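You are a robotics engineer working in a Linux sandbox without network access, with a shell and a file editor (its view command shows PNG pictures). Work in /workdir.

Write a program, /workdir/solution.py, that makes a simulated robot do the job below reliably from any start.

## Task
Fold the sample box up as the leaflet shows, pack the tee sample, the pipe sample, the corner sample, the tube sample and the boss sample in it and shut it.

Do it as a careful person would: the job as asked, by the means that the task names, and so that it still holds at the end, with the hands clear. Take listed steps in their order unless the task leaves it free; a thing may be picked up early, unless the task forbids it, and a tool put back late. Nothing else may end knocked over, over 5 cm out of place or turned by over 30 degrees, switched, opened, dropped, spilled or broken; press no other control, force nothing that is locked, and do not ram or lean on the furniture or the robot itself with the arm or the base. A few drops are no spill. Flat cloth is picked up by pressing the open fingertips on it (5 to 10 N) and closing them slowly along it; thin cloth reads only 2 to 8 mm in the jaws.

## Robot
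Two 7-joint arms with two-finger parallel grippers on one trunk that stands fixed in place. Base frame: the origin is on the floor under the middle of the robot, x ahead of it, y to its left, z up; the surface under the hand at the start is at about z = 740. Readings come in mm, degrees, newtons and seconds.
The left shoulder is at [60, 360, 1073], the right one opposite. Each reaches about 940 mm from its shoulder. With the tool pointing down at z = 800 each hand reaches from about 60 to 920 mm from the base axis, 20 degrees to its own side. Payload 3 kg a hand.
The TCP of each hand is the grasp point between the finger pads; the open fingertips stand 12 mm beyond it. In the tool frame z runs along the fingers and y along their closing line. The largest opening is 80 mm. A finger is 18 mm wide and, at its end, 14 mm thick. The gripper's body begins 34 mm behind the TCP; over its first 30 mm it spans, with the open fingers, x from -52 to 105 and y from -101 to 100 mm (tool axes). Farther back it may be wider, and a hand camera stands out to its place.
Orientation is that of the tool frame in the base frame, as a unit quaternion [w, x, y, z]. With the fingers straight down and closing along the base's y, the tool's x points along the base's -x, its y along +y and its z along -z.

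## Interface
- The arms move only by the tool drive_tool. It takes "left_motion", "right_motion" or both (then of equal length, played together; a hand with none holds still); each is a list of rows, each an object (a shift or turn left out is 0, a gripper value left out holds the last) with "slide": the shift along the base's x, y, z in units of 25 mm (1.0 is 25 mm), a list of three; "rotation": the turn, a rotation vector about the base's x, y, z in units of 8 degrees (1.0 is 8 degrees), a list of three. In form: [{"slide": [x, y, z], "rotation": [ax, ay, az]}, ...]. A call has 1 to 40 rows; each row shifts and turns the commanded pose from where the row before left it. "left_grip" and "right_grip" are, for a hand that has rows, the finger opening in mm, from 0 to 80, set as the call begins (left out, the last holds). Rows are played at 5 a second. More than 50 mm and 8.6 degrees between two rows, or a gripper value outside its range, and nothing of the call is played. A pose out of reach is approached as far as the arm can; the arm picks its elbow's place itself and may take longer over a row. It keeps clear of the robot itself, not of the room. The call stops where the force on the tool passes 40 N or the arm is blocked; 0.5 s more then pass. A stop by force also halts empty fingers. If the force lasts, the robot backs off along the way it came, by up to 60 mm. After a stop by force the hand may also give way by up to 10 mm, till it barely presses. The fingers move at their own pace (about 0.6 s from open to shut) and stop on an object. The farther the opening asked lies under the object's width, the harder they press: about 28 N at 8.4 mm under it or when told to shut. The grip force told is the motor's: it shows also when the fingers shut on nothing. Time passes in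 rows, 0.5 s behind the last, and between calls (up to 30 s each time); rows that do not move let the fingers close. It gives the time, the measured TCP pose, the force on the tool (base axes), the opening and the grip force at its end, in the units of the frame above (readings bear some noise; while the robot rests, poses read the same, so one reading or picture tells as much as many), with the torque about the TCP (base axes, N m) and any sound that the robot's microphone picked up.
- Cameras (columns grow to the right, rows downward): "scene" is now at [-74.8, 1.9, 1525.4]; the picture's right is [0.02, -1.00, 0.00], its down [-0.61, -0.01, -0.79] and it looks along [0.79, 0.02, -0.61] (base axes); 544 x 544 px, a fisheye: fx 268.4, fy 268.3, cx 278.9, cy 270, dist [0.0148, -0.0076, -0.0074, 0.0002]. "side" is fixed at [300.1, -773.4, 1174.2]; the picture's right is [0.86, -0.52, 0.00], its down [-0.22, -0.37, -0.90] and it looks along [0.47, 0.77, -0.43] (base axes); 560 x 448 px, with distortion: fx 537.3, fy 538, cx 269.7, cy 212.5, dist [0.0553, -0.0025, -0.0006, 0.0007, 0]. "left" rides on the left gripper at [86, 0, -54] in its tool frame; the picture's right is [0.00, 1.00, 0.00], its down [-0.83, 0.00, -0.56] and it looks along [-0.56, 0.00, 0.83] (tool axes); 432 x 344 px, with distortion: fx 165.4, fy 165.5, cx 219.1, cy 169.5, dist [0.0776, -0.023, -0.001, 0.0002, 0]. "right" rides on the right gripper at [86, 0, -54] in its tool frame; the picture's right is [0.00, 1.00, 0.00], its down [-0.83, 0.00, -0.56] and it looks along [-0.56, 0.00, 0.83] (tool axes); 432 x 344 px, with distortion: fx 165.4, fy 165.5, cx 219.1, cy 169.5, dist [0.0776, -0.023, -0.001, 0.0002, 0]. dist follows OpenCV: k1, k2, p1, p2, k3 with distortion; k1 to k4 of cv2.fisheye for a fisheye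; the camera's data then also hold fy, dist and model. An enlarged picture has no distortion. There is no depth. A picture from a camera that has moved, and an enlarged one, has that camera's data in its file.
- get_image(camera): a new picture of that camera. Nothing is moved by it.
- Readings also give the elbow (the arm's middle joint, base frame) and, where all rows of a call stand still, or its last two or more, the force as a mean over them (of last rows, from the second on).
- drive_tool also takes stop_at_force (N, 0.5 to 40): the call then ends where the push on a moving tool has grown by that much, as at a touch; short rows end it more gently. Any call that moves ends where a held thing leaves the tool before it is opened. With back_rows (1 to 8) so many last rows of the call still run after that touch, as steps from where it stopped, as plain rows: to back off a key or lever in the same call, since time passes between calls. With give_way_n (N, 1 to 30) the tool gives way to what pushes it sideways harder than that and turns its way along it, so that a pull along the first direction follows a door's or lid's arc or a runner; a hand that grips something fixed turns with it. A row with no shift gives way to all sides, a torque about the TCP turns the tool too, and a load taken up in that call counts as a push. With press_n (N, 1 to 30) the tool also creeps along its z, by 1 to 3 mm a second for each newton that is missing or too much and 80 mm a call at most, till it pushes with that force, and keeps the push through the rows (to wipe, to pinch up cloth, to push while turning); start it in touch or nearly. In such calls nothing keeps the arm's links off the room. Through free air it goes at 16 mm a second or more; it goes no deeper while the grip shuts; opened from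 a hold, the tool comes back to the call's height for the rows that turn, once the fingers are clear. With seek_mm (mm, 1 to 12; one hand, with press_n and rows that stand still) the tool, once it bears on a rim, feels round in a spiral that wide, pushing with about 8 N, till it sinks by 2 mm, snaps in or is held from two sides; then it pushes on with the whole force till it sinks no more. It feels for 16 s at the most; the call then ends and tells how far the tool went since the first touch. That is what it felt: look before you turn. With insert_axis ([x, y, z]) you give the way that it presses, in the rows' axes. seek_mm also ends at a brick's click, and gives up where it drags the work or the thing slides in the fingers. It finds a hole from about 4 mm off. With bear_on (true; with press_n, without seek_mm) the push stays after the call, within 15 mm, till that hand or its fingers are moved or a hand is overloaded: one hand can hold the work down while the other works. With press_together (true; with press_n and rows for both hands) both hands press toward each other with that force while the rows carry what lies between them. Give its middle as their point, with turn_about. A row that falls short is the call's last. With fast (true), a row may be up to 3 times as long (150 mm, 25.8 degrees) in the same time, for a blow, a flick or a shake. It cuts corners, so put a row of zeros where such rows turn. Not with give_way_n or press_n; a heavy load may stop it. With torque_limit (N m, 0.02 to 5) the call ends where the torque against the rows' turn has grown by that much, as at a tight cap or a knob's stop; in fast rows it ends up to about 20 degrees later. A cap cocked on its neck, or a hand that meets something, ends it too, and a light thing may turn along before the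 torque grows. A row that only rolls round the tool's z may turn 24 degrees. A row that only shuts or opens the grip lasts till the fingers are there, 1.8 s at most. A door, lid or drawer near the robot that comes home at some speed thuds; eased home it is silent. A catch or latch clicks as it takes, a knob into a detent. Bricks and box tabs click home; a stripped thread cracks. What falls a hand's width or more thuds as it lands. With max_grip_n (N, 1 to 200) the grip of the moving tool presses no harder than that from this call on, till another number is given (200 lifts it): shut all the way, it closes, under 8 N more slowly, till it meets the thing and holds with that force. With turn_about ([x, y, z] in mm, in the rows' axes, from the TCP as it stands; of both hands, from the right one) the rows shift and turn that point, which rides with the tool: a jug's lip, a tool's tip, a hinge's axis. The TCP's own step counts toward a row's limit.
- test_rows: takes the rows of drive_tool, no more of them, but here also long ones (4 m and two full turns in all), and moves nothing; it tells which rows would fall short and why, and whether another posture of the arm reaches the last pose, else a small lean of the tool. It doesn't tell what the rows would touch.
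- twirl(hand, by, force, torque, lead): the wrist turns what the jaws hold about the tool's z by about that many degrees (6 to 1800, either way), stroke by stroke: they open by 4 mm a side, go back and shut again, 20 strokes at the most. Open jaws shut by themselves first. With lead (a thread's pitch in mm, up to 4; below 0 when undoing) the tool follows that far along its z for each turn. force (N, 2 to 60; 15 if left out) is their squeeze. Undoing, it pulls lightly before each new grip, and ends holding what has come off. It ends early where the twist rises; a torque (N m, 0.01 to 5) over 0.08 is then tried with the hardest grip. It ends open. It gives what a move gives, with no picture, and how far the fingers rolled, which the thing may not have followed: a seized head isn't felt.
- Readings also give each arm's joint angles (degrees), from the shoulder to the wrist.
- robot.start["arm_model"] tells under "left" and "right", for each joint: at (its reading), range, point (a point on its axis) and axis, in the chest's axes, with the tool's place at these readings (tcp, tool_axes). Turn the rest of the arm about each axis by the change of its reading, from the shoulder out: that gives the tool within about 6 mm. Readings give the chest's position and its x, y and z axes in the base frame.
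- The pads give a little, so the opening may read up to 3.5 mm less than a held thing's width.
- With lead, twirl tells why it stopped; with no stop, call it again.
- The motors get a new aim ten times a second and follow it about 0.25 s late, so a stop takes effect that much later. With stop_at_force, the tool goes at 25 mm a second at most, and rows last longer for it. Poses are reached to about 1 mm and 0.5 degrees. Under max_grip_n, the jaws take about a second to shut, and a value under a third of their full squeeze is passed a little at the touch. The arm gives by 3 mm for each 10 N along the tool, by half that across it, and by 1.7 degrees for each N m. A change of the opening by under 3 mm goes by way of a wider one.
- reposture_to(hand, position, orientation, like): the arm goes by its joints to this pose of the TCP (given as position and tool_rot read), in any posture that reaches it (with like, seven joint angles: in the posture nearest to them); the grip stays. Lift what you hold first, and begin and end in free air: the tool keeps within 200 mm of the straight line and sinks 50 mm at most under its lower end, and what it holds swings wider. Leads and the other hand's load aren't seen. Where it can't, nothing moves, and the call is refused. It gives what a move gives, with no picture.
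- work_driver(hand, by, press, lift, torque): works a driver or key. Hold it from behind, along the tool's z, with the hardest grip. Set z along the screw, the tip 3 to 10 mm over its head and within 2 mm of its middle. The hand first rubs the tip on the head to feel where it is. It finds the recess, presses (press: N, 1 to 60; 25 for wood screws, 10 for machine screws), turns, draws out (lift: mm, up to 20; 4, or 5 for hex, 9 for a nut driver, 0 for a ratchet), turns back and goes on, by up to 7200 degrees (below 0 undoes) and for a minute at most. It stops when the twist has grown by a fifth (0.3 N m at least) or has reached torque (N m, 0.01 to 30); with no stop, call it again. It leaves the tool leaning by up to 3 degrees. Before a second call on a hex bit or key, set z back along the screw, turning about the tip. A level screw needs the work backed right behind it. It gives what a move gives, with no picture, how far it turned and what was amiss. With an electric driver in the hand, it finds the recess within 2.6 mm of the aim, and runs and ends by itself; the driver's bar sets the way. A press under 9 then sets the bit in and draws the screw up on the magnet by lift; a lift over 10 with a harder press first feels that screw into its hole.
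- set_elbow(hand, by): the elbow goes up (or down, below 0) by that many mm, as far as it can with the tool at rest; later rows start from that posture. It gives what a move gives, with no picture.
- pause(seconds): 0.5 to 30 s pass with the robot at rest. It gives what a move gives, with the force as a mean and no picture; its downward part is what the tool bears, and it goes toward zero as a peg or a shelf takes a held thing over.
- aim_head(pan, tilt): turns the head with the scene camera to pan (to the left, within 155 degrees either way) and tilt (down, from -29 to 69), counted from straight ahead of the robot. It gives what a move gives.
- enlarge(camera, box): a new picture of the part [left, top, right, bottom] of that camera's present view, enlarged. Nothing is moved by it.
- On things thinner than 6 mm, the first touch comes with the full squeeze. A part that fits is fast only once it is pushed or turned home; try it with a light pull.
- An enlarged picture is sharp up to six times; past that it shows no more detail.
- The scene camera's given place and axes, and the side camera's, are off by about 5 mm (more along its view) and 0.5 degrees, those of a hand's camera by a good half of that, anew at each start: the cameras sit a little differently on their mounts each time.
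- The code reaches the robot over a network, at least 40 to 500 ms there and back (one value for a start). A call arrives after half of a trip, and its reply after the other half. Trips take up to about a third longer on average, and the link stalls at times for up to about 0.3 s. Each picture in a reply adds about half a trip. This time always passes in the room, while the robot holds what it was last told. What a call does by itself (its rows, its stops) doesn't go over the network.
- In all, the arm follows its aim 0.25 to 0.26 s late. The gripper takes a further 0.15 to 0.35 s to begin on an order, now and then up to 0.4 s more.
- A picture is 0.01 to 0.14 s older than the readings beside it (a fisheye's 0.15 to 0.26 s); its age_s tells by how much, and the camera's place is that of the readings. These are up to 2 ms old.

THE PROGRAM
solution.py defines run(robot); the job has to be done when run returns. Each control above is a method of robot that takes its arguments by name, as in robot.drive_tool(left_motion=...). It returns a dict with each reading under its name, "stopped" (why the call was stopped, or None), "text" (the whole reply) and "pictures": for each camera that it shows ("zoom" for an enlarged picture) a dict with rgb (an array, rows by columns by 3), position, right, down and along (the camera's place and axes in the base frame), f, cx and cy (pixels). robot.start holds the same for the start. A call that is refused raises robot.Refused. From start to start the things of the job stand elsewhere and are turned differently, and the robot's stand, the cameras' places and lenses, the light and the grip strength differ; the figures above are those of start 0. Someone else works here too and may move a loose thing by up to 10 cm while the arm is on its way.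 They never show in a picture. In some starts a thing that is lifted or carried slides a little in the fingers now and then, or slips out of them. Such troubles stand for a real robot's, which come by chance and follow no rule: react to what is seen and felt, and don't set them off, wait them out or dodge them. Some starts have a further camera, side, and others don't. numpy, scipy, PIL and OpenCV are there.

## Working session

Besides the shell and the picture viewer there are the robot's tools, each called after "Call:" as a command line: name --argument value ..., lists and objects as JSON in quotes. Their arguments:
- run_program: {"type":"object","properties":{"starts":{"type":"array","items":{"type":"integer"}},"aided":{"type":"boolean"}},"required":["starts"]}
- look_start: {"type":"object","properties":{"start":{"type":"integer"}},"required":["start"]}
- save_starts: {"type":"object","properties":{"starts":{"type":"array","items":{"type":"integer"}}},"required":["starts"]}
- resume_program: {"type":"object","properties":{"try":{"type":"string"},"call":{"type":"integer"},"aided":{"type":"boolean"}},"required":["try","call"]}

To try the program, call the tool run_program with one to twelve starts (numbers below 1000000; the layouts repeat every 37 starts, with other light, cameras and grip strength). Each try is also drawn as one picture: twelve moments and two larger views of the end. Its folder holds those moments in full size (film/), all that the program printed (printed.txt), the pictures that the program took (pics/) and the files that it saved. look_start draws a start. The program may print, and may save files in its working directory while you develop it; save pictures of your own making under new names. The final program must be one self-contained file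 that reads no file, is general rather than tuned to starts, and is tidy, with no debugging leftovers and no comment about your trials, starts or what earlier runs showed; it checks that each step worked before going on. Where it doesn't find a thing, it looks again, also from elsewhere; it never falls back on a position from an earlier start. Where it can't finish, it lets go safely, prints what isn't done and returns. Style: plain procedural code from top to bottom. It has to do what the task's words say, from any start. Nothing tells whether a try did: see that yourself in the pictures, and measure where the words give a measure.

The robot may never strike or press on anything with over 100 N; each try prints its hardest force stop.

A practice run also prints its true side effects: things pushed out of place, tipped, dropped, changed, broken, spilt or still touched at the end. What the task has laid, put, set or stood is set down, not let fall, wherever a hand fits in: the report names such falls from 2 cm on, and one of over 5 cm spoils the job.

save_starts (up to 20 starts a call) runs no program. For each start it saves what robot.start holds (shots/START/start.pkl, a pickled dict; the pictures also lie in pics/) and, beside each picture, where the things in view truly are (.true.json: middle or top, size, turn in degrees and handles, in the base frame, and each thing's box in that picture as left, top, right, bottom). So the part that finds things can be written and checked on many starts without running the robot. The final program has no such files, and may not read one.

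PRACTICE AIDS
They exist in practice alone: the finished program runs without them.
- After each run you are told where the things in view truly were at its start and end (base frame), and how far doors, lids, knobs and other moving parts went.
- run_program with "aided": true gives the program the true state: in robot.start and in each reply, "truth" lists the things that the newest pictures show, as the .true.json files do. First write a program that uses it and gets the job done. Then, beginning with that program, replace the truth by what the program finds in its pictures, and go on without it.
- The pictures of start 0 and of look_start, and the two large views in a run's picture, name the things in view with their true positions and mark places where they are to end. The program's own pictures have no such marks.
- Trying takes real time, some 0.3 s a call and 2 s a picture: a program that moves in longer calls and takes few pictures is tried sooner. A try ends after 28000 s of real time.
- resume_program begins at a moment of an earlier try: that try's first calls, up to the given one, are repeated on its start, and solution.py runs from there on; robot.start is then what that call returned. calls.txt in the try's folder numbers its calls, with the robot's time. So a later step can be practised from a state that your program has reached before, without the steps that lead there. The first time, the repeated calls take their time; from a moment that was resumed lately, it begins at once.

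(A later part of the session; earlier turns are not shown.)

```bash
cd /workdir && sed -n 900,1280p solution.py
```

```text
    hold_front()
    if S.folds['back'] < LID_DOWN:
        raise_back()
    travel('right', at(0, -231, 200, 270), 200)
    go('right', at(0, -231, 20, 270), mm=15)
    go('right', at(0, -170, 8, 270), at(0, -170, 4, 270), mm=10, hold=25)
    rise('right', mm=15)
    release('left', 30)
    rise('left')


def crease_flap():
    """Creases the lid's flap only lightly: its spring is what keeps the lid shut."""
    settle(PACK_Y)
    travel('right', at(0, -345, 110, 180))
    hover('left', 0, -172, 90, 0, 5)
    lift_edge('flap', np.array([0, -285.6]), 270, 42.9, 180, 14, 44)
    fold_over('right', np.array([0, -285.6]), 270, 42.9, 270, 100, dwell=10)


def crease_far_wing():
    settle(PACK_Y)
    travel('right', at(170, -260, 120, 270))
    hover('left', -38, -205, 180, -12, 0)
    lift_edge('far wing', np.array([86.8, -210]), 0, 43.2, 270, -14, 55)
    fold_over('right', np.array([86.8, -215]), 0, 43.2, 180, 166)


def crease_near_wing():
    settle(PACK_Y)
    hover('right', 30, -205, 360, 12, 0)
    travel('left', at(-160, -100, 120, 180, -12, 0))
    fold_over('left', np.array([-86.8, -205]), 180, 43.2, 180, 162, holder='right')


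def lift_lid():
    """Lifts the lid by its far wing, so that it stays far enough off the bench for a finger to get under it."""
    def lifting(angle):
        y, z = turn((150, 22), angle)
        return at(86.8, -81.5 - y, 1.5 + z, 270, 0, angle - 10)

    S.folds['lid'] = 0
    locate('back')
    settle(PACK_Y)
    wing = lifting(max(0, S.folds['back']))
    travel('right', above(wing, wing[2] - BENCH + 75), grip=44)
    hold_front()
    go('right', wing, mm=20)
    pinch('right', wing, 1.2, 5)
    go('right', *[lifting(angle) for angle in range(15, 51, 5)], mm=15, hold=15)
    go('right', *[lifting(angle) for angle in range(45, 19, -5)], mm=15)
    release('right', 44)
    rise('right', 170)
    pics = [picture('right')]
    S.folds['back'] = min(range(0, 37, 3), key=lambda angle: mismatch(pics, S.box, {**S.folds, 'back': angle}))
    if S.folds['back'] < 6:
        raise Trouble('the lid sank back onto the bench')


def lowering(angle, r, opening=80.0, back=90.0):
    """Where the right hand's front finger presses on the lid, r from its crease."""
    corner = turn((51.1, 0), 180 - back) + turn((r, 1.5), 180 - back - angle) + [-81.5, 1.5]
    return at(0, *(corner - turn((opening / 2 + 12.5 * (back + angle < 150), 0), 30)), 180, 0, -30)


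def from_behind(pose, distance, height, grip):
    travel('right', pose - [*turn((0, distance), S.frame[2]), 0, 0, 0, 0], height, grip=grip, hold=1)


def swing_lid():
    """Stands the back wall up by the lid's end, and goes on to bring the lid down with its wings inside."""
    def raising(angle, lead=2.0):
        lean = np.interp(angle, [20, 90], [25, 30])
        u, z = pushing(angle, 205.5, 16, lean, 12.5, lead)
        return at(0, -81.5 - u, 1.5 + z, 180, 0, -lean)

    first = max(10, S.folds['back'] - 5)
    from_behind(raising(first, -8), 50, 170, 0)
    S.folds.update(back=50, lid=30)
    go('right', raising(first, -8), *[raising(angle) for angle in [*range(first, 90, 5), 90]], mm=15)
    release('left', 30)
    travel('left', at(0, 260, 130, 90, 0, 30), 80)
    go('right', *[lowering(angle, 138, 0) for angle in range(5, 41, 5)], mm=20)

    # The right hand opens: one finger presses the lid, the other backs the back wall.
    go('right', lowering(40, 138), grip=80, mm=20)
    go('right', *[lowering(*place) for place in ((45, 120), (50, 100), (55, 85), (59, 80), (62, 68), (68, 68))],
       mm=10, hold=1)


def push_lid():
    """Brings down a lid that has sprung open; a low push stands the back wall up before the wings meet the ears."""
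    travel('left', at(0, 260, 130, 90, 0, 30))
    from_behind(lowering(45, 25, back=50), 45, 250, 80)
    go('right', *[lowering(20 + back / 2, 25, back=back) for back in range(50, 91, 5)], mm=5, hold=15)
    go('right', lowering(66, 45), lowering(68, 68), mm=10, hold=1)


def shut_lid():
    """Brings the lid down over the samples, tucks its flap in and presses it home."""
    def tucking(angle, flap, r, back=0.0):
        corner = turn((153, 0), 90 - angle) + turn((r, 1.5 + back), 90 - angle - flap) + [-81.5, 52.6]
        return at(0, *(corner + turn((9, 0), -30)), 90, 0, 30)

    if S.folds['back'] + S.folds.get('lid', 0) < 50:
        lift_lid()
        swing_lid()
    else:
        push_lid()
    go('left', tucking(68, 45, 30, 25), grip=0)
    go('left', *[tucking(68, flap, 30) for flap in (45, 60, 70, 80, 90, 100, 108)], mm=4, hold=1)
    stages = ((70, 108, 30), (73, 108, 27), (77, 107, 22), (80, 107, 14))
    move({'left': [tucking(*stage) for stage in stages], 'right': [lowering(stage[0], 68) for stage in stages]},
         mm=3, hold=1)
    go('left', tucking(*stages[-1], 20), at(0, 260, 130, 90, 0, 30), mm=20)
    go('right', *[lowering(angle, 68) for angle in (85, 90.5)], mm=2, hold=10)
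    go('right', S.aim['right'] + [0, -4, 12, 0, 0, 0], mm=3)
    rise('right', 200)


# ---------------------------------------------------------------- handling the samples

def from_shoulder(point, hand='left'):
    """How far a point is from a hand's shoulder, and at which heading."""
    dx, dy = point[0] - SHOULDER[hand][0], point[1] - SHOULDER[hand][1]
    return np.hypot(dx, dy), np.degrees(np.arctan2(dy, dx)) + 360 * (hand == 'right')


def scan():
    """Finds the samples that lie outside the box, and how much room there is at each point of the bench."""
    xs, ys = np.arange(S.edge - 70, 1060, 2.0), np.arange(-320, 640, 2.0)
    pic = close_up('scene', overview(), [(x, y, BENCH) for x in xs[::40] for y in ys[::40]])
    free = cv2.morphologyEx((from_above(pic, pic['bench'], xs, ys) > 0.5).astype(np.uint8), cv2.MORPH_CLOSE, disc(3))
    S.room = *np.meshgrid(xs, ys, indexing='ij'), 2 * cv2.distanceTransform(free, cv2.DIST_L2, 5)
    found, wanted = [], len(SAMPLES) - len(S.packed)
    for y in (None, 330, 80):  # what the head misses is looked for from the left hand
        if y is not None:
            travel('left', np.array([650, y, BENCH + 260, 90, 0, 0]), hold=1)
            pic = picture('left')
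            pic['other'][int(project(pic, S.aim['left'][:3])[1]) - 12:] = 0  # the hand's own fingers
        for point in find_samples(pic, xs, ys, S.box, S.folds):
            in_reach = point[0] > S.edge and min(from_shoulder(point, hand)[0] for hand in SHOULDER) < STRETCH + 15
            if in_reach and all(np.linalg.norm(point - other) > 45 for other in found):
                found.append(point)
        if len(found) >= wanted:
            break
    S.loose = sorted(found[:wanted], key=lambda point: -from_shoulder(point)[0])


def in_the_way(x, y):
    """Whether a sample there would meet the blank or the hands that fold it, or be too far to turn to."""
    u, v = turn((x - S.box[0], y - S.box[1]), -S.box[2])
    by_blank = (np.abs(u) < 195) & (v > -380) & (v < 245)
    return by_blank | (x < S.edge + 300) & (y < FOLD_Y + 365) | (from_shoulder((x, y))[0] > REACH)


def inspect(hand, point):
    """Looks straight down on the sample near a point with a hand's camera."""
    for _ in range(3):
        distance, way = from_shoulder(point, hand)
        swing = np.interp(distance, [480, 640], [100, 0])
        pose = np.array([0, 0, 0, way + SIDE[hand] * max(30, swing), *turn((-20, 0), way + SIDE[hand] * swing)])
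        tcp, axes = tool_frame(pose)
        pose[:3] = [*point, BENCH + 175] - tcp - axes @ [86, 0, -54]
        travel(hand, pose, 85, hold=1)
        pic = close_up(hand, picture(hand), [(*(point + turn((85, 0), a)), BENCH) for a in range(0, 360, 30)])
        kind, middle, heading, breadth = describe_sample(pic, point)
        if np.linalg.norm(middle - point) < 14:
            return kind, middle, heading, breadth
        point = middle
    raise Trouble('the sample is not seen well')


def pick_up(hand, point):
    """Takes up the sample near a point and gives its kind and its middle from the fingers."""
    kind, middle, heading, breadth = inspect(hand, point)
    if any(np.linalg.norm(middle - other) < 10 for other in S.missed):  # a tipped sample may look like another kind
        kind = 'unknown'
    distance, way = from_shoulder(middle, hand)
    place = middle + turn((0, 12 * (kind == 'corner')), heading)
    opening, least, most = SAMPLES[kind][:3] if kind in SAMPLES else (min(80, breadth + 20), 2, 60)
    if kind == 'pipe':
        others = [other - middle for other in S.loose if np.linalg.norm(other - middle) > 30] + [turn((200, 0), 90)]
        heading = np.degrees(np.arctan2(*min(others, key=np.linalg.norm)[::-1]))
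    if distance > REACH:
        heading = way + np.clip(wrap(heading - way, 0, 90), -15, 15) * (kind != 'pipe')
        lean = turn((-np.interp(distance, [REACH, 830, 875], [8, 25, 42]), 0), heading)
        place -= turn((max(0, distance - STRETCH), 0), way)
        pose, opening, least, most = np.array([*place, BENCH + 17, heading, *lean]), 76, 2, 60
    else:
        heading = wrap(heading, way + 90 * SIDE[hand], 90 if kind == 'boss' else 180)
        pose = np.array([*place, BENCH + (12 if kind in SAMPLES else 8), heading, 0, 0])
    travel(hand, above(pose, 54), 85, grip=opening)
    S.missed.append(middle)
    go(hand, pose, mm=5, hold=1, stop_at_force=8)
    pinch(hand, pose, least, most)
    S.missed.pop()
    S.carrier, S.carried = hand, pose
    go(hand, above(pose, pose[2] - BENCH + 38), mm=12, hold=1)
    return kind, turn(middle - place, -heading)


def set_down(pose, height):
    """Carries the sample to a pose, lowers it till it stands and lets go of it."""
    hand = S.carrier
    held = width(hand)
    go(hand, above(S.aim[hand], height), above(pose, height), mm=25)
    S.carried = pose
    go(hand, above(pose, max(pose[2] - BENCH + 8, height - 34)), mm=12)
    go(hand, pose + [0, 0, 4, 0, 0, 0], mm=5, stop_at_force=5, may_stop=True)
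    if not S.reply['stopped']:
        go(hand, pose - [0, 0, 1, 0, 0, 0], mm=1.2, hold=1, stop_at_force=3, may_stop=True)
    S.carried = None
    kept = width(hand) > 2
    release(hand, min(80, max(held, width(hand)) + 10))
    rise(hand, 90, mm=20)
    if not kept:
        raise Trouble('the sample slipped')


def in_turn(points):
    """The first of these samples; after each mishap, another one."""
    return points[S.mishaps % len(points)]


def room_made():
    scan()
    return not any(in_the_way(*point) for point in S.loose)


def move_aside(point=None):
    """Stands a sample in easy reach of the left hand and clear of the folding; the right hand fetches far ones."""
    if point is None:
        point = in_turn([point for point in S.loose if in_the_way(*point)])
    x, y, room = S.room
    distance = from_shoulder((x, y))[0]
    left, right = (from_shoulder(point, hand)[0] for hand in SHOULDER)
    if left > max(STRETCH - 35, right):
        hand, leaning, cost = 'right', right > REACH + 40, distance
        own = from_shoulder((x, y), hand)[0]
        allowed = (own > 620) & (own < max(right, REACH - 10)) & (distance < STRETCH - 50)
    else:
        hand, leaning = 'left', left > REACH + 40
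        cost = y + 0.3 * np.abs(distance - 500 - 240 * leaning)
        allowed = ~(in_the_way(x, y) | in_the_way(x - 18, y - 18)) & (distance < REACH - 25)
    cost = cost + 30 * np.maximum(0, 58 + 30 * leaning - room)
    best = np.where(allowed & (x > S.edge + 45), cost, np.inf).argmin()
    _, offset = pick_up(hand, point)
    spot, pose = np.array([x.flat[best], y.flat[best]]), S.carried
    swing = from_shoulder(spot, hand)[1] - from_shoulder(pose, hand)[1]
    if hand == 'left' and not pose[4:].any():
        swing = wrap(90 - pose[3])
    pose = np.array([*(spot - turn(offset, pose[3] + swing)), pose[2], pose[3] + swing, *turn(pose[4:], swing)])
    set_down(pose, pose[2] - BENCH + 38)


def look_inside():
    """Where steel is seen in the box, on a grid of 1 mm in the box's frame."""
    pic = locate()
    x, y = np.meshgrid(np.arange(-88, 89.0), np.arange(-76, 72.0), indexing='ij')
    uv = project(pic, in_base(S.box, np.column_stack([x.ravel(), y.ravel(), np.full(x.size, 18)])))
    taken = binary_fill_holes(sample_at(pic['card'], uv).reshape(x.shape) < 0.5).astype(np.float32)
    return x, y, cv2.morphologyEx(taken, cv2.MORPH_OPEN, disc(7))


def all_packed():
    S.inside = look_inside()
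    area = S.inside[2].sum()
    if S.packing is not None and area > S.area + 600:
        S.packed.append(S.packing)
    S.packing, S.area = None, area
    return len(S.packed) == len(SAMPLES)


def pack_sample():
    settle(PACK_Y)
    scan()
    if not S.loose:
        raise Trouble('no sample is to be seen within reach')
    point = in_turn(S.loose[::-1])
    if from_shoulder(point)[0] > REACH - 5:
        move_aside(point)
        return
    kind, offset = pick_up('left', point)
    if kind not in SAMPLES or kind in S.packed:
        kind = next(kind for kind in SAMPLES if kind not in S.packed)
    slot, (half_x, half_y) = SAMPLES[kind][3:]
    x, y, taken = S.inside
    overlap = cv2.boxFilter(cv2.erode(taken, disc(9)), -1, (2 * half_y, 2 * half_x), normalize=False)
    shift = -turn(offset, 90)
    fits = (np.abs(x + shift[0]) < 57 - width('left') / 2) & (np.abs(x) < 66) & (np.abs(y + 2) < 48)
    best = np.where(fits, overlap + np.hypot(x + shift[0] - slot[0], y - slot[1]), np.inf).argmin()
    S.packing = kind
    set_down(at(x.flat[best] + shift[0], y.flat[best], S.carried[2] - BENCH + CARD, 90), 76)


# ---------------------------------------------------------------- the job

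def until(done, act, what, tries=4):
    """Acts till a look shows the step done; after a mishap the hands let go and it looks again."""
    S.mishaps = 0
    for attempt in range(tries + 1):
        try:
            if done():
                return
            if attempt < tries:
                act()
        except (Trouble, S.robot.Refused) as mishap:
            print(f'{what}: {mishap}')
            S.mishaps += 1
            let_go()
    raise Trouble(what)


def folded(least, *names):
    """Whether a new look shows these panels folded that far."""
    locate(*names)
    return min(S.folds[name] for name in names) >= least


def one_side_up():
    folded(0, 'near side', 'far side')
    return max(S.folds['near side'], S.folds['far side']) >= SIDE_UP


def front_locked():
    locate()
    return S.folds.get('inner', 0) > 80


def lid_shut():
    """Whether the head sees the lid lying level on the box, with the flap inside."""
    if 'lid' not in S.folds:
        return False
    scene = overview()
    pic = close_up('scene', scene, in_base(S.box, [(x, y, z) for x in (-150, 150) for y in (-340, 160)
                                                   for z in (0, 200)]))
    shut = {**S.folds, 'back': 90, 'lid': 90, 'flap': 90}
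    guesses = [shut] + [{**S.folds, 'back': back, 'lid': lid} for back in range(0, 81, 10) for lid in range(0, 81, 10)]
    for moved in (False, True):
        start = search(scene, S.box[2] + np.arange(-20, 21, 4)) if moved else S.box
        folds = min(guesses, key=lambda folds: mismatch([pic], start, folds))
        pose, folds, _, share = fit([pic], start, folds, ('back', 'lid'))
        S.folds.update(back=max(0, folds['back']), lid=folds['lid'])
        if share > 0.5:
            if np.linalg.norm((pose - S.box)[:2]) > 8:
                S.box = S.frame = pose
            return folds['back'] > 80 and folds['back'] + folds['lid'] > 173
    raise Trouble('the box does not look as it should')


def run(robot):
    S.robot, S.reply = robot, robot.start
    S.aim = {'left': [0, 0, 0, 110], 'right': [0, 0, 0, 240]}
    S.aim = {hand: measured(hand) for hand in S.aim}
    S.mount = {camera: np.zeros(6) for camera in ('scene', 'left', 'right')}
    S.box = np.array([600.0, 0, 0])  # only sets the perspective in which the blank is searched for
    S.folds, S.clicks, S.surveyed, S.back_raised = {}, 0, False, False
    S.carrier, S.carried, S.packing, S.packed, S.missed = None, None, None, [], []
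    S.reply = robot.aim_head(pan=0, tilt=48)
    try:
        until(lambda: S.surveyed, survey, 'finding the blank')
        until(room_made, move_aside, 'making room', 18)
        until(one_side_up, first_side, 'folding the first side up', 6)
        until(lambda: folded(SIDE_UP, 'near side', 'far side'), second_side, 'folding the second side up', 6)
        until(lambda: folded(60, 'near back ear', 'far back ear'), lambda: ears('back'), 'turning the back ears in')
        until(lambda: folded(60, 'near front ear', 'far front ear'), lambda: ears('front'), 'turning the front ears in')
        until(front_locked, front_wall, 'locking the front wall', 6)
        until(lambda: not folded(LID_DOWN, 'back') and S.back_raised, back_wall, 'folding the back wall up')
        until(lambda: folded(42, 'flap'), crease_flap, 'creasing the flap', 6)
        until(lambda: folded(WING_UP, 'far wing'), crease_far_wing, 'creasing the far wing', 6)
        until(lambda: folded(WING_UP, 'near wing'), crease_near_wing, 'creasing the near wing')
        until(all_packed, pack_sample, 'packing the samples', 18)
        until(lid_shut, shut_lid, 'shutting the lid')
        print('The box is folded, packed and shut.')
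    except Trouble as step:
        let_go()
        print(f'Not done: {step}, and the steps after it.')
```

```bash
cd /workdir && timeout 500 python3 mock.py 2 2>&1 | tail -20
```

```text
The box is folded, packed and shut.
mock time 13
```

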